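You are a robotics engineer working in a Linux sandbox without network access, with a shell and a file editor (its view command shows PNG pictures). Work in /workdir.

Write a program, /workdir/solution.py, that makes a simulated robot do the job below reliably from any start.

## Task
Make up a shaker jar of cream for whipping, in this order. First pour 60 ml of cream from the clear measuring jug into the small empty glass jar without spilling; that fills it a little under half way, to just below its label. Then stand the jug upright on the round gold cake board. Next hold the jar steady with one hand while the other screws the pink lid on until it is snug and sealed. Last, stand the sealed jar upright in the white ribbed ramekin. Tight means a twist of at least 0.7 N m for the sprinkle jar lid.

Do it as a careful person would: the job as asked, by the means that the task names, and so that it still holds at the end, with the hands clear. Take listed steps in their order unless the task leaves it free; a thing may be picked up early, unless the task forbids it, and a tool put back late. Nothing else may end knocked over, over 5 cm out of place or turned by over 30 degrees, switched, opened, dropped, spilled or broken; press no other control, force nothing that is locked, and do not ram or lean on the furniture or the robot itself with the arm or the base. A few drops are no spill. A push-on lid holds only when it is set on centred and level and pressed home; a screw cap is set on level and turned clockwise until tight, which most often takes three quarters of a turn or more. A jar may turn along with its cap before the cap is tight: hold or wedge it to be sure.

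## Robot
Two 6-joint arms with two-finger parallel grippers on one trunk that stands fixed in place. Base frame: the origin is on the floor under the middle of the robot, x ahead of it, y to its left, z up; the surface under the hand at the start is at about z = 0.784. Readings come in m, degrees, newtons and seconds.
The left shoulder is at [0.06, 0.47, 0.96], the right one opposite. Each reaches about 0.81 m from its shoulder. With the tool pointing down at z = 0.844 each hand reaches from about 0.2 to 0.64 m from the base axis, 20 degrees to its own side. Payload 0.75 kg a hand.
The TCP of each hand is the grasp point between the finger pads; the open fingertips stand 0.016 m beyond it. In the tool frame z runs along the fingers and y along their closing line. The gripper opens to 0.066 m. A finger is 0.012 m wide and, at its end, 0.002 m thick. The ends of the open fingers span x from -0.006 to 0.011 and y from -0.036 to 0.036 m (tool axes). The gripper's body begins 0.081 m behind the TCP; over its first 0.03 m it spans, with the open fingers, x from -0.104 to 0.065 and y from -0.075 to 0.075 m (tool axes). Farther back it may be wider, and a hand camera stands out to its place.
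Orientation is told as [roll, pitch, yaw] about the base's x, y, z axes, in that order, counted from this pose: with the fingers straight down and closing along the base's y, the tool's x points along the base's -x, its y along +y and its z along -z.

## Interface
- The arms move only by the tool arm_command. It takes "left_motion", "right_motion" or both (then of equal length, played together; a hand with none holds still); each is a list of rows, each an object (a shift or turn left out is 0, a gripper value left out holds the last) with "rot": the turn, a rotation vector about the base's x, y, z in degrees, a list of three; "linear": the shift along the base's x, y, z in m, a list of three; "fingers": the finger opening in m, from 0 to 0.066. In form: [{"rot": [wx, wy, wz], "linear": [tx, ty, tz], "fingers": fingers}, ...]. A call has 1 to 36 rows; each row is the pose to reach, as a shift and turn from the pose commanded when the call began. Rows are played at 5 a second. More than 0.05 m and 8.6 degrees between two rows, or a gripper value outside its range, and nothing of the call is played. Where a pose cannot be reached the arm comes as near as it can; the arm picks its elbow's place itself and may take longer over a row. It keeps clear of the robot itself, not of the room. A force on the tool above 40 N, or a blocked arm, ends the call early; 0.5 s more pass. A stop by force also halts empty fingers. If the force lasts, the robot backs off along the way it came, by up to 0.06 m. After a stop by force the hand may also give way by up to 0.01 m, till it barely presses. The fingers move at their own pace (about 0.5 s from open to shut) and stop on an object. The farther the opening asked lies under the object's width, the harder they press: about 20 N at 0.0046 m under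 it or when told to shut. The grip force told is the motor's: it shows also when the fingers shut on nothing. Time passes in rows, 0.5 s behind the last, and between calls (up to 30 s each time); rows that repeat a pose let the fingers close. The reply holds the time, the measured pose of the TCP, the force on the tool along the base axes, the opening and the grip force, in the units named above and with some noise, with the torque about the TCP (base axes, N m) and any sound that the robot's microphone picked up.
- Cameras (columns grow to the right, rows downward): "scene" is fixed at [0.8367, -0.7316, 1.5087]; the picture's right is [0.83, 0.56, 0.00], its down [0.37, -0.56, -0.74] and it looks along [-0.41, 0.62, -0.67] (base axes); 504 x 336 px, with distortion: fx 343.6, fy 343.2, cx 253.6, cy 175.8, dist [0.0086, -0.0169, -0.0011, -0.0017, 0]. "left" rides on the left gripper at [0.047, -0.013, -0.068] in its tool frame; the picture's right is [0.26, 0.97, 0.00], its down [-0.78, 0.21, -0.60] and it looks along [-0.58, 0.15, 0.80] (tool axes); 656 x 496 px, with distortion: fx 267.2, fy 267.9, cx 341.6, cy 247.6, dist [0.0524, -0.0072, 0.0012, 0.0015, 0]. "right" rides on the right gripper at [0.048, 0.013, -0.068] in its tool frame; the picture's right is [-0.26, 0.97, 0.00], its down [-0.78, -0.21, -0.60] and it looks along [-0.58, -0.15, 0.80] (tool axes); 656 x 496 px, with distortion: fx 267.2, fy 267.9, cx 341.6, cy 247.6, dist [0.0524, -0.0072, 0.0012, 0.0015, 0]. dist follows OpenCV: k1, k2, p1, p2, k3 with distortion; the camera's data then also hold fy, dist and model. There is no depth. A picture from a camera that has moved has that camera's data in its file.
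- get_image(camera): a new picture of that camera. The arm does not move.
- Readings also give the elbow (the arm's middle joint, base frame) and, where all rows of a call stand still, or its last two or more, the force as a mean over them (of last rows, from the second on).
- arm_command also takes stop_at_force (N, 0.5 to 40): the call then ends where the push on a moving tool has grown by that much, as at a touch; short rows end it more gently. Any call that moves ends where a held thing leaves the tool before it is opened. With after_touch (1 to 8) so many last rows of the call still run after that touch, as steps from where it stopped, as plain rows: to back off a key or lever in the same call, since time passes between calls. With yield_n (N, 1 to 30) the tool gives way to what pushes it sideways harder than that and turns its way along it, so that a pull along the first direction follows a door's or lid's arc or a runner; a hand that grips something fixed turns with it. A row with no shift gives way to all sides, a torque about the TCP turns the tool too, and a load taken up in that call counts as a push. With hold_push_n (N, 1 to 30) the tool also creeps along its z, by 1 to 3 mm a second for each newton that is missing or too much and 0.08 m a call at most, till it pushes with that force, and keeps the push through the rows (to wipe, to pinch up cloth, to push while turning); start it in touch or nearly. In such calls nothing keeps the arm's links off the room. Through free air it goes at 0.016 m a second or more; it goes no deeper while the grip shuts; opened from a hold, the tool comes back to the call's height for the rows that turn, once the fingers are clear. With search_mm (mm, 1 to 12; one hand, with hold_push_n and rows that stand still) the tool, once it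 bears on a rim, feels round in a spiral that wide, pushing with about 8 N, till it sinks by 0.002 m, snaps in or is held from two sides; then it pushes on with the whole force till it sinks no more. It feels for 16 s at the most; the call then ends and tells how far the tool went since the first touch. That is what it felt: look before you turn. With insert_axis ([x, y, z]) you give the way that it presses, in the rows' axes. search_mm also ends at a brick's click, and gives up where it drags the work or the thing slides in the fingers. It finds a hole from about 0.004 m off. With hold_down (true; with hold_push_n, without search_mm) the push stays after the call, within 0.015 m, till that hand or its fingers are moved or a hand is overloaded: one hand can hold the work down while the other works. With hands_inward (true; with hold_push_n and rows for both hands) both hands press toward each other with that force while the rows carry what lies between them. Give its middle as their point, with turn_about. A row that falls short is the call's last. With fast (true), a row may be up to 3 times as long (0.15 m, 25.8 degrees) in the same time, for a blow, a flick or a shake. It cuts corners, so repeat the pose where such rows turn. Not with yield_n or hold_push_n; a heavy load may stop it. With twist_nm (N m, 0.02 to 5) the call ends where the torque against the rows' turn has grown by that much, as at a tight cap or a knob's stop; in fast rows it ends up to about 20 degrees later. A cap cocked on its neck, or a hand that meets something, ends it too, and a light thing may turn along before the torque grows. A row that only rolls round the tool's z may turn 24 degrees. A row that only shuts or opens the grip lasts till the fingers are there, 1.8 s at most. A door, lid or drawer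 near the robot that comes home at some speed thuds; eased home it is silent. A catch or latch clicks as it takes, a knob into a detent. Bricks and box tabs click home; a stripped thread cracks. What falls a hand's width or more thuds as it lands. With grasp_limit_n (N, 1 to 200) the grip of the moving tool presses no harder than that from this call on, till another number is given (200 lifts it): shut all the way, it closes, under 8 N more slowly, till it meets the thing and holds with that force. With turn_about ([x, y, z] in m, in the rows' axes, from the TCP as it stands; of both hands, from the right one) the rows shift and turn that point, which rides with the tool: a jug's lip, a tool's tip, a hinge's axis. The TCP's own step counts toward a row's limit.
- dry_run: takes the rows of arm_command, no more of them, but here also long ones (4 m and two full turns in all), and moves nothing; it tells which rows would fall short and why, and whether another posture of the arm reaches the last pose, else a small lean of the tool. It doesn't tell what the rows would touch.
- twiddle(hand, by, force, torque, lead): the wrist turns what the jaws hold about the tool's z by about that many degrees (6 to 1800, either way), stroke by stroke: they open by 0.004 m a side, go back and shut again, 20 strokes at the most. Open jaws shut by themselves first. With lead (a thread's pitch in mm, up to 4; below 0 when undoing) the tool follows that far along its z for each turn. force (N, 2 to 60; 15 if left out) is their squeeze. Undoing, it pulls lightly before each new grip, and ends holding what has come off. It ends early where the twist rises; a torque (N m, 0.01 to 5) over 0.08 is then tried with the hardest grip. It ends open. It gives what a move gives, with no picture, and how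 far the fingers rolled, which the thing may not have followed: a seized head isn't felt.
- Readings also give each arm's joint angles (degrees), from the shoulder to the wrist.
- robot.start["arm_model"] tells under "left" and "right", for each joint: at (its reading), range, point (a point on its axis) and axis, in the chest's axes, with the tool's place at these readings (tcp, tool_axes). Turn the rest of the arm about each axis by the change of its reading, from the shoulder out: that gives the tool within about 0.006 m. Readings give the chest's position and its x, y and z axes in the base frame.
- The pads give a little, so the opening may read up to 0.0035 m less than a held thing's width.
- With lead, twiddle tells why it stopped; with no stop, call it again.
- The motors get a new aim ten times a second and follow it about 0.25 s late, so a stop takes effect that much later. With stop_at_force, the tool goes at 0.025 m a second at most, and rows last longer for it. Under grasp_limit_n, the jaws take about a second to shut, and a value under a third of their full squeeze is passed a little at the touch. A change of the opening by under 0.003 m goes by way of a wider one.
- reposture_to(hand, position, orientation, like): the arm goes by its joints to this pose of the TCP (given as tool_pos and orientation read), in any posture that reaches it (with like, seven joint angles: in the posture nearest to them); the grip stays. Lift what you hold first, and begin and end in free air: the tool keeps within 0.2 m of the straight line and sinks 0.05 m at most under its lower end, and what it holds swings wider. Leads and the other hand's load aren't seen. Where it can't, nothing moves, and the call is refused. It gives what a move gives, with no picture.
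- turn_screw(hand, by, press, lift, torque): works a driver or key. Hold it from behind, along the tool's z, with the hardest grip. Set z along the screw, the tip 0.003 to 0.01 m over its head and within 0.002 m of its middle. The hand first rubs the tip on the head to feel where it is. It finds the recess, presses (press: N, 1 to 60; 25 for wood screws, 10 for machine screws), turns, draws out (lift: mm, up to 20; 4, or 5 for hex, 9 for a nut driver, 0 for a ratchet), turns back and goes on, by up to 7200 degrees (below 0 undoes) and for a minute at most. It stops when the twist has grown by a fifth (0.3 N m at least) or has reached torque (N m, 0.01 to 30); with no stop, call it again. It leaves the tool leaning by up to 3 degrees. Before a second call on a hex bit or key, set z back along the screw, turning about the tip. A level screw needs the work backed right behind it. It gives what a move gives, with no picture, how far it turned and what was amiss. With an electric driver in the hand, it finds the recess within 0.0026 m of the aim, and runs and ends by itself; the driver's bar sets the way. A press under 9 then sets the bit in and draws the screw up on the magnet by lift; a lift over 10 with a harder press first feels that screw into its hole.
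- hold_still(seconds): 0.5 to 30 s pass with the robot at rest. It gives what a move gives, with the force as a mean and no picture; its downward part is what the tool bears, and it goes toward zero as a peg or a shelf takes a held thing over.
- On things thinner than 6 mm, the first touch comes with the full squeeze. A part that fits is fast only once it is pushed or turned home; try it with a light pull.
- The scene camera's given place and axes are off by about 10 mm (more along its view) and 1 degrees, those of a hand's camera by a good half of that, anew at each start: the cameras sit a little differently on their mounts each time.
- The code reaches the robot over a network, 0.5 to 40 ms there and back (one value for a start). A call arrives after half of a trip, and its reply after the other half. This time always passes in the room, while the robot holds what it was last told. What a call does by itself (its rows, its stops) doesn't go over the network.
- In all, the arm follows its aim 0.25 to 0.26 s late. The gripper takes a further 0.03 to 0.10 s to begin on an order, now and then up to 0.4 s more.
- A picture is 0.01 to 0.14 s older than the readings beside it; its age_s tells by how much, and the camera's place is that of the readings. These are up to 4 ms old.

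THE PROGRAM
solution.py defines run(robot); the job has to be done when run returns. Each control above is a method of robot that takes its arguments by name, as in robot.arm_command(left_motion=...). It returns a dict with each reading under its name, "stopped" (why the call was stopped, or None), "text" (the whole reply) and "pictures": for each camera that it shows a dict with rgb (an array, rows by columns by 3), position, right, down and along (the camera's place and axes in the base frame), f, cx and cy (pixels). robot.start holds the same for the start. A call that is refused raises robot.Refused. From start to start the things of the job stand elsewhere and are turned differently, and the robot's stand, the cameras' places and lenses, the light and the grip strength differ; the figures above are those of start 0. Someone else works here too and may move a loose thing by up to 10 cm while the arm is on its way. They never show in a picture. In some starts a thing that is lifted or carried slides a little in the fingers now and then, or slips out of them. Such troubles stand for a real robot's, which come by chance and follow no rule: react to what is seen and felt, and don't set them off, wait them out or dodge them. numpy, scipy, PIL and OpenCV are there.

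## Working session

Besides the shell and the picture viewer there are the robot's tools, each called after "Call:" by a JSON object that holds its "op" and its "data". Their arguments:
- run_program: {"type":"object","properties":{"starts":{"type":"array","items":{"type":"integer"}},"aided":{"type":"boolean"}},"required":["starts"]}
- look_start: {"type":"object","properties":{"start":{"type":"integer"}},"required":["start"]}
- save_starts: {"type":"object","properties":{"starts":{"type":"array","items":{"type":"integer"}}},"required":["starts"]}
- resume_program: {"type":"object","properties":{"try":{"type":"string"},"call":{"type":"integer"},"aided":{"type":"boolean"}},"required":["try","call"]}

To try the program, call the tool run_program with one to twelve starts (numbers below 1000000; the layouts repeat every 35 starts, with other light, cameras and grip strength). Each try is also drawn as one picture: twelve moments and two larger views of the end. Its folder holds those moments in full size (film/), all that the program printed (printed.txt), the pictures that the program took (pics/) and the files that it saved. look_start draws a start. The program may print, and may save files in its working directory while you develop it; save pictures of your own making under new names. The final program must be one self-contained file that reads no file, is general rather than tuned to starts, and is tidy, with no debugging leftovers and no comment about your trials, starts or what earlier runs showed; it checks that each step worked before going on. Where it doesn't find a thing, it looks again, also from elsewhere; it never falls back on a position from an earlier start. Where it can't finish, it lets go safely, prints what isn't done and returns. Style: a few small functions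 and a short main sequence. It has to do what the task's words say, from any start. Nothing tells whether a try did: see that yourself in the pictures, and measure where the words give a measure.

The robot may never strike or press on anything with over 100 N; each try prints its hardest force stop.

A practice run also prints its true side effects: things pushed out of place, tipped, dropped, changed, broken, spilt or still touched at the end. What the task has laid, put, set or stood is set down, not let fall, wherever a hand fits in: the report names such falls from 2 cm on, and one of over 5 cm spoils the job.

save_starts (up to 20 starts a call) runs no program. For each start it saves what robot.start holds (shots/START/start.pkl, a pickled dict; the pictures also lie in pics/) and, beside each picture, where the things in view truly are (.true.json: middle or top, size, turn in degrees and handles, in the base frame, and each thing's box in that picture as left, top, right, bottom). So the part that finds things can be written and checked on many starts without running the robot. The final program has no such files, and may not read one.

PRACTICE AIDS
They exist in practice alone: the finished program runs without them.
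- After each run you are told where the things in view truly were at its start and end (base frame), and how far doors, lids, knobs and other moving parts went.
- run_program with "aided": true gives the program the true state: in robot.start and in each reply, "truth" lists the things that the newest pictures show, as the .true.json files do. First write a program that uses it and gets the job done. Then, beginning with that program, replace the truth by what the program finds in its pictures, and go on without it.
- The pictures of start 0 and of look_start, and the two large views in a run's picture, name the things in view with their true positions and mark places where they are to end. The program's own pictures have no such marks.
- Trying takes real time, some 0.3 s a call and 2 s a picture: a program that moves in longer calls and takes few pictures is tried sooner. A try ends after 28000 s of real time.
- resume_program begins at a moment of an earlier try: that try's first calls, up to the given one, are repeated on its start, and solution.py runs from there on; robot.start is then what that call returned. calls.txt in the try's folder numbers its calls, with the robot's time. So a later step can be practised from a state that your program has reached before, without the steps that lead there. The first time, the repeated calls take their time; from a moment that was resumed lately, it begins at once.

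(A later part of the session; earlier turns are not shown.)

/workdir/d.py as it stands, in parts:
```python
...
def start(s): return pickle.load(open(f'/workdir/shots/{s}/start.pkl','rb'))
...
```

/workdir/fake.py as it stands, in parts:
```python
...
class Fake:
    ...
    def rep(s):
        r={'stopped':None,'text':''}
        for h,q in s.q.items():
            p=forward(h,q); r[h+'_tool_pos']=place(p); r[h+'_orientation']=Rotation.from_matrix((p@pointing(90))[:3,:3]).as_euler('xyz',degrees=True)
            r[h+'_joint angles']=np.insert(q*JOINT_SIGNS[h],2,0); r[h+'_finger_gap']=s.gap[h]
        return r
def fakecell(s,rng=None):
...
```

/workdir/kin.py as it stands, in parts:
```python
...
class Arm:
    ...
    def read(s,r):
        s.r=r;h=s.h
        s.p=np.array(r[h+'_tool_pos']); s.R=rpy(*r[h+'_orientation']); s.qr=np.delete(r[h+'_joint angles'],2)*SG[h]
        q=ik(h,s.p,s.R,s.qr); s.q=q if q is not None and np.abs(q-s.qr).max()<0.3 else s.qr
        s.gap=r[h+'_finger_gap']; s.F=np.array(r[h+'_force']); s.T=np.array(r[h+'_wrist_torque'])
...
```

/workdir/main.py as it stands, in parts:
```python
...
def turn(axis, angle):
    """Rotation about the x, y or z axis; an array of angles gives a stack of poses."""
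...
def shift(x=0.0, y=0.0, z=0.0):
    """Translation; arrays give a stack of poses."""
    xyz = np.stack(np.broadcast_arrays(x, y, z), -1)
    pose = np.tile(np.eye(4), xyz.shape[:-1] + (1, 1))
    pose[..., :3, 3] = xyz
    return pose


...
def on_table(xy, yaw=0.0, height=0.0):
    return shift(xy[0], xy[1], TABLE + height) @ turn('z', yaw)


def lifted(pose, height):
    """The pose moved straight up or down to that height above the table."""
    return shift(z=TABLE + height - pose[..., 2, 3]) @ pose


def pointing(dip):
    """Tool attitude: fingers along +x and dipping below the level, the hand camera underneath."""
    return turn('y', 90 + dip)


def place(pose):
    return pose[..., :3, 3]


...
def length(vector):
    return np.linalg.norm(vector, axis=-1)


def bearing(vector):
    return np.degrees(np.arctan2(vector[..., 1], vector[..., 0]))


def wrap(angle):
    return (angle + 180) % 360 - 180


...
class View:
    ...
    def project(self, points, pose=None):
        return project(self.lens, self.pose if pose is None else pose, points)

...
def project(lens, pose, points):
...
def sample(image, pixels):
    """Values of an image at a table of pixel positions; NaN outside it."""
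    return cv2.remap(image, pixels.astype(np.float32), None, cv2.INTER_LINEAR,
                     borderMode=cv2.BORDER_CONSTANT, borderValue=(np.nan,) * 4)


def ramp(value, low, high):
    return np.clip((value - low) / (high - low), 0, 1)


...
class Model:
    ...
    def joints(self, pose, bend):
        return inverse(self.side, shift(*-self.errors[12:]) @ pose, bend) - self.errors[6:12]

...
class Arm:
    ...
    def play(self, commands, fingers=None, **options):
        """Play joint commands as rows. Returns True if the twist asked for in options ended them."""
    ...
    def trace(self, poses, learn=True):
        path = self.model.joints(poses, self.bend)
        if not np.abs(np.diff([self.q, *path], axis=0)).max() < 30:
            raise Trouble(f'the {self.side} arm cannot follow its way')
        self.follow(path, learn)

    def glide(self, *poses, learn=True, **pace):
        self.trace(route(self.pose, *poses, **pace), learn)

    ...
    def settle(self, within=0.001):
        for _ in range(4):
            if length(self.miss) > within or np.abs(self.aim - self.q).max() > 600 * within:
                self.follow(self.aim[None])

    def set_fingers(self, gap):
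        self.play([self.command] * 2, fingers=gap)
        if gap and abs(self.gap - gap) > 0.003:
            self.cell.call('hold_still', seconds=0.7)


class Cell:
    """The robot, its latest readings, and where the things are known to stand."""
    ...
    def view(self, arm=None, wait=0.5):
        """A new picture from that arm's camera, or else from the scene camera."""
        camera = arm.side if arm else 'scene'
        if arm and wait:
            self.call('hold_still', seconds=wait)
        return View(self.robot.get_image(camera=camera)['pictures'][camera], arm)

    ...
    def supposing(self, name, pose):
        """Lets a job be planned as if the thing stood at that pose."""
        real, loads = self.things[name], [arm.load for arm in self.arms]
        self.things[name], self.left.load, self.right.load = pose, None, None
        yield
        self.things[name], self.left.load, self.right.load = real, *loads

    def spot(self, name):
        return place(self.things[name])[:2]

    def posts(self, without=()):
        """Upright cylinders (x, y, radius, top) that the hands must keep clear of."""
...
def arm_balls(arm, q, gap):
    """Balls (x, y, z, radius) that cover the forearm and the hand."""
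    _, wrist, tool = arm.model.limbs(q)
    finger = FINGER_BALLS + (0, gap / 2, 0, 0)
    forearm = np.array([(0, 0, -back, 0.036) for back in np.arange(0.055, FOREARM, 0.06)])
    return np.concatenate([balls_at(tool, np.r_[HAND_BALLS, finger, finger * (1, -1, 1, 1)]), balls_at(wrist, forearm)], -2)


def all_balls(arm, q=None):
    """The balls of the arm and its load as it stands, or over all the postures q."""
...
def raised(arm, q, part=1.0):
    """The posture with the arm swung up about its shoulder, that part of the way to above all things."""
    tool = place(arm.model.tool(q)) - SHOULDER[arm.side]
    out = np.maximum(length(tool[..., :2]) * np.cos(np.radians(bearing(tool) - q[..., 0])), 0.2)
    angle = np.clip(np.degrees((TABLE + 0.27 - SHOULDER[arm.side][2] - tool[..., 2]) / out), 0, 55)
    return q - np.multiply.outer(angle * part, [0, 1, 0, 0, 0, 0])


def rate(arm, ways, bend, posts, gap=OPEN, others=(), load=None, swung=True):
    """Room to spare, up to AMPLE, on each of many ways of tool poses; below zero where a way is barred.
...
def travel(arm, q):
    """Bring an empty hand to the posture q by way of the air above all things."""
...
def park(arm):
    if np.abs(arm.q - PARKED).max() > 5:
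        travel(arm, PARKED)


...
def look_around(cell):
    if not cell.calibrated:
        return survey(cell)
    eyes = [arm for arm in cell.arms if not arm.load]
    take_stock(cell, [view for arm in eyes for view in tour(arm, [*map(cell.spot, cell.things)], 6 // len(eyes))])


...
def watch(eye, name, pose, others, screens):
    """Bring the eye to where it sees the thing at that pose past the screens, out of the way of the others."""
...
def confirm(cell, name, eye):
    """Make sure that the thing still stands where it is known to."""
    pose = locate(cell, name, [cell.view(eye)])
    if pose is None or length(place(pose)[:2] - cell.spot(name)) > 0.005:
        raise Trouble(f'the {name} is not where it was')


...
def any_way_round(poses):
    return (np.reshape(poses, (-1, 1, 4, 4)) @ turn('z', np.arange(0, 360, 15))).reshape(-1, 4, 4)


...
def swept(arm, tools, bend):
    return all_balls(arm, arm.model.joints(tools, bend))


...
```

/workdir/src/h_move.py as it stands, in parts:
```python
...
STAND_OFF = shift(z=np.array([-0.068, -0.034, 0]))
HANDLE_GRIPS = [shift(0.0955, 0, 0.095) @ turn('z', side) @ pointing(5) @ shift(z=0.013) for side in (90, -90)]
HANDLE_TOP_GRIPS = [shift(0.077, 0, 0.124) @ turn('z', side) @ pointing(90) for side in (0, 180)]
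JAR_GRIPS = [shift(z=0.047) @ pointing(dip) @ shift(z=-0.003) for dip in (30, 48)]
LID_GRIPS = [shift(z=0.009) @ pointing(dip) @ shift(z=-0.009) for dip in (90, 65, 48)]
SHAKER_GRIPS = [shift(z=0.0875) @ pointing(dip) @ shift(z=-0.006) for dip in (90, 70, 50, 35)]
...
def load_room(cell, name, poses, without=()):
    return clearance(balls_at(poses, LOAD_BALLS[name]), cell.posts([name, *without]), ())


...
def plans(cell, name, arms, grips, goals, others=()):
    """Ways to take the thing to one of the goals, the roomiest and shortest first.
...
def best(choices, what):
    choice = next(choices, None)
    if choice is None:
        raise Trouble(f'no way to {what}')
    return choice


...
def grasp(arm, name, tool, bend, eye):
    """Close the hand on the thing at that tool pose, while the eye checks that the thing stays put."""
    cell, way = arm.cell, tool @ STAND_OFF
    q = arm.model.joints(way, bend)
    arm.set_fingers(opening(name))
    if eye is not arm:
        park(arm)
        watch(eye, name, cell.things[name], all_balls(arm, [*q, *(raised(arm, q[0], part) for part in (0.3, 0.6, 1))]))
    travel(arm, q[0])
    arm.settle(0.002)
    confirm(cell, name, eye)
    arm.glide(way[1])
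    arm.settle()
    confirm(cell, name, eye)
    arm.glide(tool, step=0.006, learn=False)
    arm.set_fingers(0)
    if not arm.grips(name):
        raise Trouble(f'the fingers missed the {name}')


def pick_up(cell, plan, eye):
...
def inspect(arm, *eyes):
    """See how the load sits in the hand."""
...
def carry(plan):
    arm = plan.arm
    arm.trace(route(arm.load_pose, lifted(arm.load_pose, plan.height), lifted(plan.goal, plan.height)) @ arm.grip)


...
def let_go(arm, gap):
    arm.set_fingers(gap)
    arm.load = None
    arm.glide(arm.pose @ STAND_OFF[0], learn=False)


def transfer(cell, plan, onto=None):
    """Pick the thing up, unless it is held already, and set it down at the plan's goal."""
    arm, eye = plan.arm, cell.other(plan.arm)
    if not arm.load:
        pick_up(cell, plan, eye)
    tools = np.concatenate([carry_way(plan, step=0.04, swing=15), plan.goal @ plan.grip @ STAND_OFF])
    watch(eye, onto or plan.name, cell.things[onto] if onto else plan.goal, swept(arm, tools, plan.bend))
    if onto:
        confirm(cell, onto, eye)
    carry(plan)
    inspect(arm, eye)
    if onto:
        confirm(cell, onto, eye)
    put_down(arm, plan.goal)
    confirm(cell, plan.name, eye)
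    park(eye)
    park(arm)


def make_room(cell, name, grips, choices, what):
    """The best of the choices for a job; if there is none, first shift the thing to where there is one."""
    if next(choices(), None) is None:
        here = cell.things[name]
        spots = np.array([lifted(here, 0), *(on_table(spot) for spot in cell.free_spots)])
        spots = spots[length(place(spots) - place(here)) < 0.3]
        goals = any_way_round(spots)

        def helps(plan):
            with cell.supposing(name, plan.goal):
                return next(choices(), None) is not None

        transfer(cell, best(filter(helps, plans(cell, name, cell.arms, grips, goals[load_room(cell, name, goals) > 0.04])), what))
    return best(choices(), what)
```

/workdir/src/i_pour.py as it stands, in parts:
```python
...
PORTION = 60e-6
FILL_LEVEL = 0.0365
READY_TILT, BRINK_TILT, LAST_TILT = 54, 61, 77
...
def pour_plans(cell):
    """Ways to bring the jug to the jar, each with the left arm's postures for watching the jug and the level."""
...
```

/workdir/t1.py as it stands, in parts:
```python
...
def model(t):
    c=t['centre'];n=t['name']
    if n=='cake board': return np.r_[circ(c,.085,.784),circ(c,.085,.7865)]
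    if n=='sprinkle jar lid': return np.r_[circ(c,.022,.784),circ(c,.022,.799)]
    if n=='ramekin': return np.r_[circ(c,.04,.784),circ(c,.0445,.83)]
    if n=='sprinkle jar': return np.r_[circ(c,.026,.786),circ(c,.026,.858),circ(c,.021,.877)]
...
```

```bash
cd /workdir && cat > t10.py <<'E'
from fake import *
for s in (6,16,5,33):
    c=fakecell(s); c.things['jug']=c.things['board']@turn('z',-60); jar=c.things['jar']; sides=any_way_round(shift(*place(jar)))[:10]
    print(s,c.spot('jar'))
    for bend in(1,-1): print(' hold',bend,rate(c.right,(sides@HOLD_GRIP)[:,None]@STAND_OFF,bend,c.posts(['jar'])))
    for side in sides[2:7]:
        stroke=side@shift(z=np.array([LID_HOVER,.11,.11]))@turn('z',STROKE_START-STROKE*np.arange(3)/2)
        holder=swept(c.right,side@HOLD_GRIP,-1)-(0,0,0,.012)
        print('  ',bearing(side[:2,0]).round(),[rate(c.left,stroke[None]@LID_GRIPS[0],1,c.posts(['lid']),OPEN,o,swung=False) for o in((),holder)],c.left.model.joints(stroke@LID_GRIPS[0],1)[0], [rate(c.left,(any_way_round(c.things['lid'])@LID_GRIPS[0])[:,None]@STAND_OFF,1,c.posts(['lid']),OPEN,o).max() for o in((),holder)])
E
python t10.py
```

```text
6 [0.336 0.073]
 hold 1 [-0.016 -0.013  0.     0.011 -1.     0.006  0.02   0.018 -0.04  -1.   ]
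 hold -1 [-0.016 -0.013  0.     0.011  0.02   0.02   0.02   0.018 -0.04  -1.   ]
   30.0 [array([0.018]), array([0.002])] [ -55.192   28.202   77.174    0.      74.624 -130.192] [np.float64(0.02), np.float64(0.02)]
   45.0 [array([0.018]), array([0.002])] [ -55.192   28.202   77.174    0.      74.624 -145.192] [np.float64(0.02), np.float64(0.02)]
   60.0 [array([0.015]), array([0.002])] [ -55.192   28.202   77.174    0.      74.624 -160.192] [np.float64(0.02), np.float64(0.02)]
   75.0 [array([-1.]), array([-1.])] [ -55.192   28.202   77.174    0.      74.624 -175.192] [np.float64(0.02), np.float64(0.02)]
   90.0 [array([-1.]), array([-1.])] [-55.192  28.202  77.174  -0.     74.624 169.808] [np.float64(0.02), np.float64(0.02)]
16 [ 0.424 -0.007]
 hold 1 [ 0.016  0.019  0.013  0.     0.001  0.014  0.02   0.016 -0.013 -1.   ]
 hold -1 [ 0.016  0.019  0.02   0.02   0.02   0.02   0.02   0.016 -0.013 -1.   ]
   30.0 [array([-1.]), array([-1.])] [-52.653     nan     nan     nan     nan     nan] [np.float64(0.02), np.float64(0.02)]
   45.0 [array([-1.]), array([-1.])] [-52.653     nan     nan     nan     nan     nan] [np.float64(0.02), np.float64(0.02)]
   60.0 [array([-1.]), array([-1.])] [-52.653     nan     nan     nan     nan     nan] [np.float64(0.02), np.float64(0.02)]
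   75.0 [array([-1.]), array([-1.])] [-52.653     nan     nan     nan     nan     nan] [np.float64(0.02), np.float64(0.02)]
   90.0 [array([-1.]), array([-1.])] [-52.653     nan     nan     nan     nan     nan] [np.float64(0.02), np.float64(0.02)]
5 [0.413 0.04 ]
 hold 1 [ 0.01   0.016  0.02   0.005 -1.     0.014  0.019  0.013 -0.035 -1.   ]
 hold -1 [ 0.01   0.016  0.02   0.02   0.02   0.02   0.019  0.013 -0.035 -1.   ]
   30.0 [array([0.018]), array([0.002])] [ -50.616   45.77    46.12     0.      88.11  -125.616] [np.float64(0.01439719534369739), np.float64(0.01439719534369739)]
   45.0 [array([0.018]), array([0.002])] [ -50.616   45.77    46.12     0.      88.11  -140.616] [np.float64(0.01439719534369739), np.float64(0.01439719534369739)]
   60.0 [array([0.018]), array([0.002])] [ -50.616   45.77    46.12     0.      88.11  -155.616] [np.float64(0.01439719534369739), np.float64(0.01439719534369739)]
   75.0 [array([0.004]), array([0.002])] [ -50.616   45.77    46.12     0.      88.11  -170.616] [np.float64(0.01439719534369739), np.float64(0.01439719534369739)]
   90.0 [array([-1.]), array([-1.])] [-50.616  45.77   46.12   -0.     88.11  174.384] [np.float64(0.01439719534369739), np.float64(0.01439719534369739)]
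33 [ 0.237 -0.105]
 hold 1 [-0.041 -0.041 -0.041 -1.    -1.    -1.    -1.     0.007  0.016  0.02 ]
 hold -1 [-0.041 -0.041 -0.041 -0.034 -0.027 -0.014 -0.003  0.011  0.017  0.015]
   30.0 [array([-1.]), array([-1.])] [-72.89    nan    nan    nan    nan    nan] [np.float64(0.01980744656692589), np.float64(0.01980744656692589)]
   45.0 [array([-1.]), array([-1.])] [-72.89    nan    nan    nan    nan    nan] [np.float64(0.01980744656692589), np.float64(0.01980744656692589)]
   60.0 [array([-1.]), array([-1.])] [-72.89    nan    nan    nan    nan    nan] [np.float64(0.01980744656692589), np.float64(0.01980744656692589)]
   75.0 [array([-1.]), array([-1.])] [-72.89    nan    nan    nan    nan    nan] [np.float64(0.01980744656692589), np.float64(0.01980744656692589)]
   90.0 [array([-1.]), array([-1.])] [-72.89    nan    nan    nan    nan    nan] [np.float64(0.01980744656692589), np.float64(0.01980744656692589)]
```

```bash
cd /workdir && cat >> src/i_pour.py <<'E'
def cream_level(view, jar):
    """How high the cream stands on the jar's far wall."""
    heights = np.arange(0.004, 0.05, 0.00025)
    round_wall = turn('z', bearing(place(jar) - place(view.pose)) + np.linspace(-55, 55, 23))
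    wall = place(jar) + place(round_wall @ shift(0.024)) + heights[:, None, None] * UP
    _, red, yellow = cv2.split(sample(view.colour, view.project(wall)))
    filled = np.nan_to_num(ramp(yellow - np.maximum(red, 0), 0.03, 0.09)).mean(1)
    return heights[np.argmax(np.cumsum(filled - 0.5))]


def tilt_jug(arm, pose_at, first, last, step=1.5):
    arm.trace(pose_at(np.linspace(first, last, int(abs(last - first) / step) + 2)[1:]) @ arm.grip)


def fill(cell, pose_at):
    """Tilt the jug on from the brink, the slower the fuller the jar, and tilt it back in time."""
    arm, jar = cell.right, cell.things['jar']
    tilt, level = BRINK_TILT, 0
    while level < FILL_LEVEL - 0.002 and tilt < LAST_TILT - 6:
        step = 0.7 if level < 0.02 else 0.35
        tilt_jug(arm, pose_at, tilt, tilt + step)
        tilt += step
        level = cream_level(cell.view(cell.left, wait=0), jar)
    tilt_jug(arm, pose_at, tilt, BRINK_TILT, step=4)
    return cream_level(cell.view(cell.left, wait=2), jar)


def pour_cream(cell):
    arrange(cell)
    make_room(cell, 'jug', HANDLE_GRIPS + HANDLE_TOP_GRIPS, lambda: room_of(pour_plans(cell)))
    plan, high, low = best(pour_plans(cell), 'pour')
    arm, eye = cell.right, cell.left
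    pose_at = partial(pouring, cell.things['jar'], bearing(-plan.goal[:2, 0]))
    pick_up(cell, plan, eye)
    travel(eye, high)
    confirm(cell, 'jar', eye)
    carry(plan)
    inspect(arm, eye)
    tilt_jug(arm, pose_at, 0, READY_TILT)
    arm.settle()
    inspect(arm, eye)
    confirm(cell, 'jar', eye)
    travel(eye, low)
    cell.view(eye)
    tilt_jug(arm, pose_at, READY_TILT, BRINK_TILT, step=0.8)
    level = fill(cell, pose_at)
    cell.cream_left -= PORTION
    tilt_jug(arm, pose_at, BRINK_TILT, 0)
    park(eye)


def park_jug(cell):
    board = cell.spot('board')
    if cell.holder('jug') or length(cell.spot('jug') - board) > 0.02:
        goals = any_way_round(on_table(board, height=0.002))
        transfer(cell, best(plans(cell, 'jug', cell.arms, HANDLE_GRIPS + HANDLE_TOP_GRIPS, goals), 'move the jug'), 'board')


E
cat > src/j_screw.py <<'E'
# ---------------------------------------------------------------- screwing the lid on

HOLD_GRIP = shift(z=0.054) @ pointing(12) @ shift(z=-0.003)
STROKE_START, STROKE = 45, 112
LID_HOVER, LID_SEAT = 0.112, 0.0835


def holds(cell, name):
    """Sides from which the right hand can hold the jar while the left turns its lid, each with its room to spare."""
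    sides = any_way_round(on_table(cell.spot(name)))
    strokes = sides[:, None] @ shift(z=LID_HOVER) @ turn('z', STROKE_START - STROKE * np.arange(3) / 2)
    room = np.minimum(rate(cell.right, (sides @ HOLD_GRIP)[:, None] @ STAND_OFF, -1, cell.posts([name])),
                      rate(cell.left, strokes @ LID_GRIPS[0], 1, cell.posts([name]), swung=False))
    return [(sides[i], room[i]) for i in np.argsort(-room) if room[i] > ENOUGH]


def lid_plans(cell):
    """Ways to bring the lid over the jar, each with the side from which the jar is held."""
    for side, room in holds(cell, 'jar'):
        holder = swept(cell.right, side @ HOLD_GRIP, -1) - (0, 0, 0, 0.018)
        goal = side @ shift(z=LID_HOVER) @ turn('z', [[STROKE_START]])
        for plan in itertools.islice(plans(cell, 'lid', [cell.left], LID_GRIPS[:1], goal, holder), 1):
            yield plan._replace(room=min(room, plan.room)), side


def arrange(cell):
    """See that the lid and the jar stand where both hands can work on them."""
    def lid_room():
        ways = (any_way_round(cell.things['lid']) @ LID_GRIPS[0])[:, None] @ STAND_OFF
        return rate(cell.left, ways, 1, cell.posts(['lid', 'jar'])).max()

    def jar_room():
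        with cell.supposing('jug', handy(cell.spot('board'))[1]):
            return min(room_of(lid_plans(cell)), room_of(pour_plans(cell))) if holds(cell, 'jar') else 0

    make_room(cell, 'lid', LID_GRIPS, lid_room)
    make_room(cell, 'jar', JAR_GRIPS, jar_room)


def set_lid_on(cell):
    arrange(cell)
    plan, side = best(lid_plans(cell), 'put the lid on')
    arm, holder = cell.arms
    grasp(holder, 'jar', side @ HOLD_GRIP, -1, arm)
    pick_up(cell, plan, arm)
    carry(plan)
    arm.settle()
    inspect(arm, arm, holder)
    arm.glide(lifted(plan.goal, 0.098) @ arm.grip, step=0.004)
    arm.settle(0.0007)
    arm.glide(lifted(plan.goal, LID_SEAT - 0.006) @ arm.grip, step=0.003, learn=False)
    cell.names, cell.things['shaker'] = ['board', 'ramekin', 'jug', 'shaker'], cell.things.pop('jar')
    del cell.things['lid']
    arm.load = None


def twist(arm, angle, step, **options):
    count = int(np.ceil(abs(angle) / step))
    return arm.play(arm.command + np.outer(np.arange(1, count + 1) * angle / count, [0, 0, 0, 0, 0, 1]), **options)


def screw_lid(cell):
    arm, holder = cell.arms
    set_lid_on(cell)
    for _ in range(2):
        twist(arm, STROKE, 10, twist_nm=0.3)
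        arm.set_fingers(0.056)
        twist(arm, -STROKE, 20)
        arm.set_fingers(0)
    twist(arm, 70, 8, twist_nm=0.8)
    let_go(arm, OPEN)
    park(arm)
    let_go(holder, OPEN)
    park(holder)


def seat_jar(cell):
    ramekin = cell.spot('ramekin')
    if cell.holder('shaker') or length(cell.spot('shaker') - ramekin) > 0.012:
        goals = any_way_round(on_table(ramekin, height=0.011))
        transfer(cell, best(plans(cell, 'shaker', cell.arms, SHAKER_GRIPS, goals), 'move the jar'), 'ramekin')


E
cat > src/k_main.py <<'E'
# ---------------------------------------------------------------- the job

def run(robot):
    cell = Cell(robot)
    look_around(cell)
    for step in (pour_cream, park_jug, screw_lid, seat_jar):
        step(cell)
E
python - <<'E'
p='/workdir/src/h_move.py'; s=open(p).read()
s=s[:s.index('def make_room')]+'''def handy(spot):
    """Poses of the jug at that spot with its handle turned to suit the right hand."""
    return on_table(spot, bearing(spot - SHOULDER['right'][:2]) - np.array([40, 55, 70]))


def room_of(choices):
    return next((choice[0].room for choice in choices), 0)


def make_room(cell, name, grips, room):
    """If the job ahead has little room, or the thing is in a hand, set it down where the job has plenty."""
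    if cell.holder(name) or room() < 0.011:
        spots = [spot for spot in (cell.spot(name), *cell.free_spots)
                 if length(spot - cell.spot(name)) < 0.35 and length(spot - cell.spot('board')) > 0.1 + KINDS[name].radius]
        goals = np.concatenate([handy(spot) if name == 'jug' else any_way_round(on_table(spot)) for spot in spots])
        for plan in plans(cell, name, cell.arms, grips, goals[load_room(cell, name, goals) > 0.035]):
            with cell.supposing(name, plan.goal):
                plenty = room() > 0.015
            if plenty:
                return transfer(cell, plan)


'''
s=s.replace("""        watch(eye, name, cell.things[name], all_balls(arm, [*q, *(raised(arm, q[0], part) for part in (0.3, 0.6, 1))]))""","""        postures = [*q, *(raised(arm, q[0], part) for part in (0.3, 0.6, 1))]
        watch(eye, name, cell.things[name], all_balls(arm, postures), all_balls(arm, q[:2]))""")
s=s.replace("""    watch(eye, onto or plan.name, cell.things[onto] if onto else plan.goal, swept(arm, tools, plan.bend))""","""    watch(eye, plan.name, plan.goal, swept(arm, tools, plan.bend), swept(arm, tools[-4:-2], plan.bend))""")
s=s.replace("[:400]","")
open(p,'w').write(s)
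E
cat > t9.py <<'E'
from fake import *
import sys
def desc(p):
    g=[f'{k[:-6]}{i}' for k,v in vars(main).items() if k.endswith('_GRIPS') for i,x in enumerate(v) if x is p.grip]
    return f"[{p.name} {p.arm.side[0]}{p.bend:+.0f} {g[0] if g else ''} {place(p.start)[:2].round(2)}->{place(p.goal)[:2].round(2)} turn {wrap(bearing(p.goal[:2,0])-bearing(p.start[:2,0])):.0f} h{p.height*1000:.0f} r{p.room*1000:.0f}]"
def tf(cell,plan,onto=None): print(desc(plan),end=' '); cell.things[plan.name]=plan.goal
main.transfer=tf
rng=np.random.default_rng(int(sys.argv[1])) if len(sys.argv)>1 else None
for s in range(35):
    c=fakecell(s,rng); t0=time.time(); print(s,end=' ')
    try:
        arrange(c); make_room(c,'jug',HANDLE_GRIPS+HANDLE_TOP_GRIPS,lambda:room_of(pour_plans(c)))
        p,hi,lo=best(pour_plans(c),'pour'); print('POUR',desc(p)[5:16],desc(p).split('turn')[1],end=' ')
        c.things['jug']=p.goal; c.right.load='jug'; c.right.grip=p.grip; c.robot.q['right']=c.right.model.joints(p.goal@p.grip,p.bend); c.reply=c.robot.rep()
        main.transfer=lambda cell,plan,onto=None:(print(desc(plan).split('[')[1]+desc(plan).split('turn')[1],end=' '),cell.things.update({plan.name:plan.goal}))
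        park_jug(c); c.right.load=None; t=main.transfer; main.transfer=tf
        arrange(c); p,side=best(lid_plans(c),'lid'); print('LID',round(bearing(side[:2,0])),round(p.room*1000),end=' ')
        c.things['shaker']=c.things.pop('jar'); del c.things['lid']; main.transfer=t; seat_jar(c)
    except Trouble as e: print('!!!!!!!!',e,{n:c.spot(n).round(2) for n in c.things},end='')
    main.transfer=tf
    print(f'{time.time()-t0:.0f}s',flush=True)
E
timeout 550 python t9.py
```

```text
0 [jug r+1 HANDLE_TOP0 [ 0.34 -0.24]->[ 0.34 -0.24] turn -58 h18 r20] POUR r-1 HANDLE0  -49 h27 r18] jug r-1 HANDLE0  -25 h27 r20] !!!!!!!! no way to lid {'board': array([ 0.68, -0.23]), 'ramekin': array([0.61, 0.19]), 'jug': array([ 0.68, -0.23]), 'jar': array([ 0.54, -0.04]), 'lid': array([0.46, 0.15])}83s
1 [jug r+1 HANDLE_TOP0 [ 0.34 -0.26]->[ 0.34 -0.26] turn -66 h18 r20] POUR r-1 HANDLE0  -27 h27 r17] jug r-1 HANDLE0  -30 h75 r20] !!!!!!!! no way to lid {'board': array([ 0.63, -0.19]), 'ramekin': array([0.55, 0.  ]), 'jug': array([ 0.63, -0.19]), 'jar': array([0.33, 0.04]), 'lid': array([0.4 , 0.06])}54s
2 [jug r+1 HANDLE_TOP0 [ 0.28 -0.13]->[ 0.28 -0.13] turn -81 h18 r20] POUR r-1 HANDLE0  -57 h27 r20] jug r-1 HANDLE0  -5 h27 r20] !!!!!!!! no way to lid {'board': array([ 0.46, -0.16]), 'ramekin': array([0.41, 0.12]), 'jug': array([ 0.46, -0.16]), 'jar': array([0.23, 0.11]), 'lid': array([0.31, 0.15])}74s
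3 [jug r+1 HANDLE0 [ 0.36 -0.28]->[ 0.36 -0.28] turn -29 h18 r20] POUR r-1 HANDLE0  -13 h27 r18] jug r-1 HANDLE0  -70 h75 r16] !!!!!!!! no way to lid {'board': array([ 0.69, -0.14]), 'ramekin': array([0.53, 0.01]), 'jug': array([ 0.69, -0.14]), 'jar': array([0.27, 0.02]), 'lid': array([0.4, 0.1])}49s
4 [jug r+1 HANDLE_TOP1 [ 0.3  -0.35]->[ 0.3  -0.35] turn 144 h18 r20] POUR r-1 HANDLE0  -21 h27 r18] jug r-1 HANDLE0  -10 h27 r20] !!!!!!!! no way to lid {'board': array([ 0.52, -0.31]), 'ramekin': array([0.43, 0.  ]), 'jug': array([ 0.52, -0.31]), 'jar': array([ 0.32, -0.03]), 'lid': array([0.32, 0.05])}25s
```

```bash
cd /workdir && cat > t10.py <<'E'
from fake import *
c=fakecell(6); side=on_table(c.spot('jar'),45)
H=swept(c.right,side@HOLD_GRIP,-1)
for z in (.112,.0835):
  for a in (45,20,-10,-40,-67):
    B=arm_balls(c.left,c.left.model.joints(side@shift(z=z)@turn('z',a)@LID_GRIPS[0],1),OPEN)
    D=cdist(B[:,:3],H[:,:3])-B[:,3:]-H[:,3]; print(z,a,D.min().round(4),np.unravel_index(D.argmin(),D.shape))
print(holds(c,'jar')[0][1], load_room(c,'lid',side@shift(z=.112)))
E
python t10.py
```

```text
0.112 45 0.0133 (np.int64(15), np.int64(2))
0.112 20 0.0216 (np.int64(0), np.int64(2))
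0.112 -10 0.0205 (np.int64(1), np.int64(2))
0.112 -40 0.0167 (np.int64(21), np.int64(2))
0.112 -67 0.0047 (np.int64(21), np.int64(2))
0.0835 45 0.0118 (np.int64(11), np.int64(16))
0.0835 20 0.0056 (np.int64(0), np.int64(2))
0.0835 -10 0.0041 (np.int64(1), np.int64(2))
0.0835 -40 0.0113 (np.int64(17), np.int64(22))
0.0835 -67 0.0041 (np.int64(6), np.int64(2))Traceback (most recent call last):
  File "/workdir/t10.py", line 8, in <module>
    print(holds(c,'jar')[0][1], load_room(c,'lid',side@shift(z=.112)))
          ~~~~~~~~~~~~~~^^^
IndexError: list index out of range
```

```bash
cd /workdir && cat > t10.py <<'E'
from fake import *
c=fakecell(6); c.things['jug']=handy(c.spot('board'))[1]; name='jar'
sides = any_way_round(on_table(c.spot(name)))
strokes = sides[:, None] @ shift(z=LID_HOVER) @ turn('z', STROKE_START - STROKE * np.arange(3) / 2)
print(rate(c.right, (sides @ HOLD_GRIP)[:, None] @ STAND_OFF, -1, c.posts([name])))
print(rate(c.left, strokes @ LID_GRIPS[0], 1, c.posts([name]), swung=False))
side=sides[3]
holder = swept(c.right, side @ HOLD_GRIP, -1) - (0, 0, 0, 0.018)
goal = side @ shift(z=LID_HOVER) @ turn('z', [[STROKE_START]])
print(rate(c.left,goal@LID_GRIPS[0],1,c.posts(['lid']),OPEN,holder,swung=False))
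print(next(plans(c,'lid',[c.left],LID_GRIPS[:1],goal,holder),None))
print(next(plans(c,'lid',[c.left],LID_GRIPS[:1],goal),None))
E
python t10.py
```

```text
[-0.016 -0.013  0.     0.011  0.02   0.02   0.02   0.018 -0.04  -1.    -1.    -1.    -1.    -1.    -1.    -1.    -1.    -1.    -1.    -1.    -1.    -1.    -1.    -1.   ]
[ 0.02   0.02   0.02   0.02   0.015 -1.    -1.    -1.    -1.    -1.    -1.    -1.    -1.    -1.     0.013  0.02   0.02   0.02   0.02   0.02   0.02   0.02   0.02   0.02 ]
[0.016]
Plan(name='lid', arm=<main.Arm object at 0x7f391c782f90>, bend=1, grip=array([[-1.   ,  0.   ,  0.   , -0.   ],
       [ 0.   ,  1.   ,  0.   ,  0.   ],
       [-0.   ,  0.   , -1.   ,  0.018],
       [ 0.   ,  0.   ,  0.   ,  1.   ]]), start=array([[ 0.707, -0.707,  0.   ,  0.4  ],
       [ 0.707,  0.707,  0.   ,  0.215],
       [ 0.   ,  0.   ,  1.   ,  0.784],
       [ 0.   ,  0.   ,  0.   ,  1.   ]]), height=np.float64(0.11199999999999999), goal=array([[ 0.   , -1.   ,  0.   ,  0.336],
       [ 1.   ,  0.   ,  0.   ,  0.073],
       [ 0.   ,  0.   ,  1.   ,  0.896],
       [ 0.   ,  0.   ,  0.   ,  1.   ]]), room=np.float64(0.01632994840139683))
Plan(name='lid', arm=<main.Arm object at 0x7f391c782f90>, bend=1, grip=array([[-1.   ,  0.   ,  0.   , -0.   ],
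       [ 0.   ,  1.   ,  0.   ,  0.   ],
       [-0.   ,  0.   , -1.   ,  0.018],
       [ 0.   ,  0.   ,  0.   ,  1.   ]]), start=array([[ 0.707, -0.707,  0.   ,  0.4  ],
       [ 0.707,  0.707,  0.   ,  0.215],
       [ 0.   ,  0.   ,  1.   ,  0.784],
       [ 0.   ,  0.   ,  0.   ,  1.   ]]), height=np.float64(0.11199999999999999), goal=array([[ 0.   , -1.   ,  0.   ,  0.336],
       [ 1.   ,  0.   ,  0.   ,  0.073],
       [ 0.   ,  0.   ,  1.   ,  0.896],
       [ 0.   ,  0.   ,  0.   ,  1.   ]]), room=np.float64(0.02))
```

```bash
cd /workdir && python - <<'E'
p='/workdir/src/h_move.py'; s=open(p).read()
s=s[:s.index('def make_room')]+'''def make_room(cell, name, grips, room):
    """If the job ahead has little room, or the thing is in a hand, set it down where the job has plenty."""
    if not cell.holder(name) and room() > 0.01:
        return
    here = cell.spot(name)
    for spot in sorted([here, *cell.free_spots], key=lambda spot: length(spot - here)):
        goals = handy(spot) if name == 'jug' else on_table(spot)[None]
        for goal in goals[load_room(cell, name, goals) > (0.01 if spot is here else 0.04)]:
            with cell.supposing(name, goal):
                plenty = length(spot - cell.spot('board')) > 0.095 + KINDS[name].radius and room() > 0.014
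            for plan in plans(cell, name, cell.arms, grips, goal[None] if name == 'jug' else any_way_round(goal)) if plenty else ():
                return transfer(cell, plan)


'''
open(p,'w').write(s)
p='/workdir/src/j_screw.py'; s=open(p).read()
s=s.replace("= 45, 112","= 18, 80")
open(p,'w').write(s)
E
timeout 550 python t9.py
```

```text
0 [jug r+1 HANDLE_TOP0 [ 0.34 -0.24]->[ 0.34 -0.24] turn -58 h18 r20] POUR r-1 HANDLE0  -49 h27 r18] jug r-1 HANDLE0  -25 h27 r20] !!!!!!!! no way to lid {'board': array([ 0.68, -0.23]), 'ramekin': array([0.61, 0.19]), 'jug': array([ 0.68, -0.23]), 'jar': array([ 0.54, -0.04]), 'lid': array([0.46, 0.15])}2s
1 POUR r-1 HANDLE1  67 h120 r10] jug r-1 HANDLE1  -10 h120 r20] !!!!!!!! no way to lid {'board': array([ 0.63, -0.19]), 'ramekin': array([0.55, 0.  ]), 'jug': array([ 0.63, -0.19]), 'jar': array([0.33, 0.04]), 'lid': array([0.4 , 0.06])}2s
2 [jar l+1 JAR1 [0.23 0.11]->[ 0.35 -0.  ] turn 60 h18 r20] [jug r+1 HANDLE_TOP0 [ 0.28 -0.13]->[ 0.28 -0.13] turn -81 h18 r20] POUR r-1 HANDLE0  -37 h120 r20] jug r-1 HANDLE0  5 h27 r20] LID 60 20 shaker l+1 SHAKER2  0 h75 r20] 1s
3 [jug r+1 HANDLE0 [ 0.36 -0.28]->[ 0.36 -0.28] turn -29 h18 r20] POUR r-1 HANDLE0  -13 h27 r18] jug r-1 HANDLE0  -70 h75 r16] !!!!!!!! no way to lid {'board': array([ 0.69, -0.14]), 'ramekin': array([0.53, 0.01]), 'jug': array([ 0.69, -0.14]), 'jar': array([0.27, 0.02]), 'lid': array([0.4, 0.1])}2s
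4 [jug r+1 HANDLE_TOP1 [ 0.3  -0.35]->[ 0.3  -0.35] turn 159 h18 r20] POUR r-1 HANDLE0  -36 h27 r15] jug r-1 HANDLE0  -10 h27 r20] LID 75 12 shaker l+1 SHAKER2  0 h75 r20] 1s
5 [jug r+1 HANDLE_TOP0 [ 0.36 -0.17]->[ 0.36 -0.17] turn -18 h18 r20] POUR r-1 HANDLE0  -36 h27 r20] jug r-1 HANDLE0  -30 h27 r20] LID 45 14 shaker l+1 SHAKER3  0 h75 r20] 26s
6 POUR r-1 HANDLE0  -22 h27 r20] jug r-1 HANDLE0  -0 h27 r20] LID 75 20 shaker l+1 SHAKER2  0 h75 r20] 1s
7 [jug r+1 HANDLE_TOP0 [ 0.28 -0.19]->[ 0.28 -0.19] turn 88 h18 r20] POUR r-1 HANDLE0  -82 h27 r17] jug r-1 HANDLE0  -5 h27 r20] LID 75 11 shaker l+1 SHAKER1  0 h75 r20] 1s
8 [jar l+1 JAR1 [0.23 0.03]->[0.32 0.03] turn 0 h18 r20] [jug r+1 HANDLE_TOP0 [ 0.28 -0.14]->[ 0.28 -0.14] turn 70 h18 r20] POUR r-1 HANDLE0  -47 h27 r19] jug r-1 HANDLE0  -0 h27 r20] LID 75 20 shaker l+1 SHAKER2  0 h75 r20] 1s
9 [lid l+1 LID1 [ 0.4 -0. ]->[ 0.38 -0.  ] turn 0 h18 r20] [jug r+1 HANDLE_TOP0 [ 0.37 -0.35]->[ 0.37 -0.35] turn 70 h18 r20] POUR r-1 HANDLE0  -32 h27 r17] jug r-1 HANDLE0  -10 h27 r20] !!!!!!!! no way to lid {'board': array([ 0.6 , -0.37]), 'ramekin': array([0.57, 0.04]), 'jug': array([ 0.6 , -0.37]), 'jar': array([ 0.45, -0.15]), 'lid': array([ 0.38, -0.  ])}15s
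10 [lid l+1 LID1 [ 0.4  -0.01]->[ 0.38 -0.  ] turn 0 h18 r20] [jug r+1 HANDLE_TOP0 [ 0.29 -0.37]->[ 0.29 -0.37] turn -96 h18 r20] POUR r-1 HANDLE0  -34 h27 r14] jug r-1 HANDLE0  -25 h27 r20] !!!!!!!! no way to lid {'board': array([ 0.68, -0.28]), 'ramekin': array([ 0.52, -0.05]), 'jug': array([ 0.68, -0.28]), 'jar': array([ 0.42, -0.12]), 'lid': array([ 0.38, -0.  ])}2s
11 POUR r-1 HANDLE0  -28 h27 r20] jug r-1 HANDLE0  -40 h27 r20] LID 75 19 shaker l+1 SHAKER2  0 h75 r20] 2s
12 [lid l+1 LID1 [ 0.4  -0.02]->[ 0.38 -0.  ] turn 0 h18 r20] [jug r+1 HANDLE_TOP1 [ 0.29 -0.29]->[ 0.29 -0.29] turn 124 h18 r20] POUR r-1 HANDLE0  -48 h27 r15] jug r-1 HANDLE0  -10 h27 r20] !!!!!!!! no way to lid {'board': array([ 0.57, -0.34]), 'ramekin': array([0.56, 0.02]), 'jug': array([ 0.57, -0.34]), 'jar': array([ 0.45, -0.16]), 'lid': array([ 0.38, -0.  ])}15s
13 [jug r+1 HANDLE_TOP0 [ 0.3  -0.19]->[ 0.3  -0.19] turn -36 h18 r20] POUR r-1 HANDLE0  -30 h27 r18] jug r-1 HANDLE0  -25 h27 r20] !!!!!!!! no way to lid {'board': array([ 0.6 , -0.22]), 'ramekin': array([0.61, 0.16]), 'jug': array([ 0.6 , -0.22]), 'jar': array([0.27, 0.  ]), 'lid': array([0.4 , 0.12])}11s
14 [jug r+1 HANDLE_TOP1 [ 0.3  -0.19]->[ 0.3  -0.19] turn 158 h18 r20] POUR r-1 HANDLE0  -49 h27 r18] jug r-1 HANDLE0  -35 h27 r20] LID 75 7 shaker l+1 SHAKER3  0 h75 r20] 2s
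15 [jar l+1 JAR0 [ 0.28 -0.06]->[ 0.32 -0.03] turn 0 h18 r20] [jug r+1 HANDLE_TOP0 [ 0.35 -0.24]->[ 0.35 -0.24] turn 52 h18 r20] POUR r-1 HANDLE0  -29 h27 r18] jug r-1 HANDLE0  -30 h27 r20] LID 75 16 shaker r+1 SHAKER3  0 h75 r20] 1s
16 POUR r+1 HANDLE0  34 h27 r18] jug r+1 HANDLE0  5 h27 r20] !!!!!!!! no way to lid {'board': array([ 0.65, -0.23]), 'ramekin': array([0.61, 0.11]), 'jug': array([ 0.65, -0.23]), 'jar': array([ 0.42, -0.01]), 'lid': array([0.4, 0.1])}2s
17 POUR r-1 HANDLE1  135 h27 r16] jug r-1 HANDLE1  -70 h27 r20] LID 75 14 shaker l+1 SHAKER3  0 h75 r18] 2s
18 [lid l+1 LID1 [0.4 0.1]->[0.44 0.09] turn 0 h18 r12] POUR r-1 HANDLE1  20 h27 r20] jug r-1 HANDLE1  -35 h120 r20] !!!!!!!! no way to lid {'board': array([ 0.64, -0.13]), 'ramekin': array([0.64, 0.1 ]), 'jug': array([ 0.64, -0.13]), 'jar': array([ 0.4 , -0.03]), 'lid': array([0.44, 0.09])}1s
19 [jug r+1 HANDLE_TOP0 [ 0.39 -0.26]->[ 0.39 -0.26] turn -165 h18 r20] POUR r-1 HANDLE0  -43 h27 r19] jug r-1 HANDLE0  -10 h27 r20] LID 75 19 shaker l+1 SHAKER1  0 h75 r20] 10s
20 [jug r+1 HANDLE_TOP0 [ 0.34 -0.22]->[ 0.34 -0.22] turn -90 h18 r20] POUR r-1 HANDLE0  -22 h27 r18] jug r-1 HANDLE0  -10 h27 r20] LID 75 8 shaker r+1 SHAKER3  0 h75 r20] 13s
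21 [jug r+1 HANDLE_TOP0 [ 0.41 -0.3 ]->[ 0.41 -0.3 ] turn 53 h18 r20] POUR r-1 HANDLE0  -36 h27 r19] jug r-1 HANDLE0  -25 h27 r20] !!!!!!!! no way to lid {'board': array([ 0.67, -0.32]), 'ramekin': array([0.56, 0.05]), 'jug': array([ 0.67, -0.32]), 'jar': array([ 0.52, -0.08]), 'lid': array([0.4 , 0.02])}17s
22 POUR r-1 HANDLE0  -35 h27 r16] jug r-1 HANDLE0  -15 h27 r20] LID 75 6 shaker l+1 SHAKER2  0 h75 r20] 6s
23 [jug r+1 HANDLE_TOP0 [ 0.36 -0.11]->[ 0.36 -0.11] turn -98 h18 r20] POUR r-1 HANDLE0  -80 h27 r20] jug r-1 HANDLE0  -20 h27 r18] !!!!!!!! no way to lid {'board': array([ 0.66, -0.11]), 'ramekin': array([0.61, 0.19]), 'jug': array([ 0.66, -0.11]), 'jar': array([0.56, 0.06]), 'lid': array([0.45, 0.12])}2s
24 [lid l+1 LID1 [0.54 0.1 ]->[0.5  0.12] turn 0 h18 r20] !!!!!!!! no way to pour {'board': array([ 0.71, -0.28]), 'ramekin': array([ 0.62, -0.05]), 'jug': array([ 0.41, -0.25]), 'jar': array([0.61, 0.06]), 'lid': array([0.5 , 0.12])}2s
25 [jug r+1 HANDLE_TOP0 [ 0.27 -0.12]->[ 0.27 -0.12] turn 86 h18 r20] POUR r-1 HANDLE0  -59 h27 r20] jug r-1 HANDLE0  -5 h27 r20] !!!!!!!! no way to lid {'board': array([ 0.6 , -0.21]), 'ramekin': array([0.55, 0.1 ]), 'jug': array([ 0.6 , -0.21]), 'jar': array([0.34, 0.16]), 'lid': array([0.4 , 0.17])}21s
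26 [jar l+1 JAR0 [0.37 0.02]->[ 0.35 -0.  ] turn 0 h18 r20] [jug r+1 HANDLE_TOP0 [ 0.28 -0.21]->[ 0.28 -0.21] turn -74 h18 r20] POUR r-1 HANDLE0  -40 h27 r17] jug r-1 HANDLE0  -0 h27 r20] LID 60 20 shaker l+1 SHAKER2  0 h75 r20] 1s
27 POUR r-1 HANDLE0  -6 h27 r20] jug r-1 HANDLE0  -60 h27 r19] LID 75 20 shaker l+1 SHAKER1  15 h75 r20] 2s
28 POUR r-1 HANDLE0  -50 h27 r18] jug r-1 HANDLE0  -5 h27 r20] !!!!!!!! no way to lid {'board': array([ 0.67, -0.3 ]), 'ramekin': array([0.54, 0.03]), 'jug': array([ 0.67, -0.3 ]), 'jar': array([ 0.52, -0.1 ]), 'lid': array([0.4 , 0.03])}2s
29 [lid l+1 LID2 [0.53 0.1 ]->[0.53 0.15] turn 0 h18 r12] POUR r-1 HANDLE0  -3 h27 r20] jug r-1 HANDLE0  -20 h75 r20] LID 60 9 shaker r+1 SHAKER3  -15 h75 r18] 2s
30 [lid l+1 LID2 [0.45 0.2 ]->[0.44 0.18] turn -15 h18 r9] POUR r+1 HANDLE1  10 h27 r14] jug r+1 HANDLE1  -55 h27 r20] LID 45 16 shaker l+1 SHAKER2  0 h75 r20] 2s
31 [jug r+1 HANDLE_TOP0 [ 0.28 -0.25]->[ 0.28 -0.25] turn 72 h18 r20] POUR r-1 HANDLE0  -34 h27 r16] jug r-1 HANDLE0  -0 h27 r20] !!!!!!!! no way to lid {'board': array([ 0.52, -0.23]), 'ramekin': array([0.48, 0.02]), 'jug': array([ 0.52, -0.23]), 'jar': array([ 0.27, -0.06]), 'lid': array([0.31, 0.05])}4s
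32 [lid l+1 LID1 [ 0.4 -0. ]->[0.41 0.03] turn 0 h18 r20] [jar l+1 JAR1 [ 0.37 -0.07]->[ 0.32 -0.03] turn 0 h18 r20] [jug r+1 HANDLE_TOP0 [ 0.35 -0.36]->[ 0.35 -0.36] turn -133 h18 r20] POUR r-1 HANDLE0  -21 h27 r16] jug r-1 HANDLE0  -20 h40 r20] LID 75 16 shaker r+1 SHAKER2  0 h75 r20] 1s
33 POUR r-1 HANDLE0  82 h27 r14] jug r-1 HANDLE0  -20 h27 r20] !!!!!!!! no way to lid {'board': array([ 0.65, -0.26]), 'ramekin': array([0.49, 0.1 ]), 'jug': array([ 0.65, -0.26]), 'jar': array([ 0.24, -0.1 ]), 'lid': array([0.4 , 0.04])}2s
34 POUR r-1 HANDLE1  31 h27 r17] jug r-1 HANDLE1  -35 h27 r20] LID 45 20 shaker l+1 SHAKER2  0 h75 r20] 20s
```

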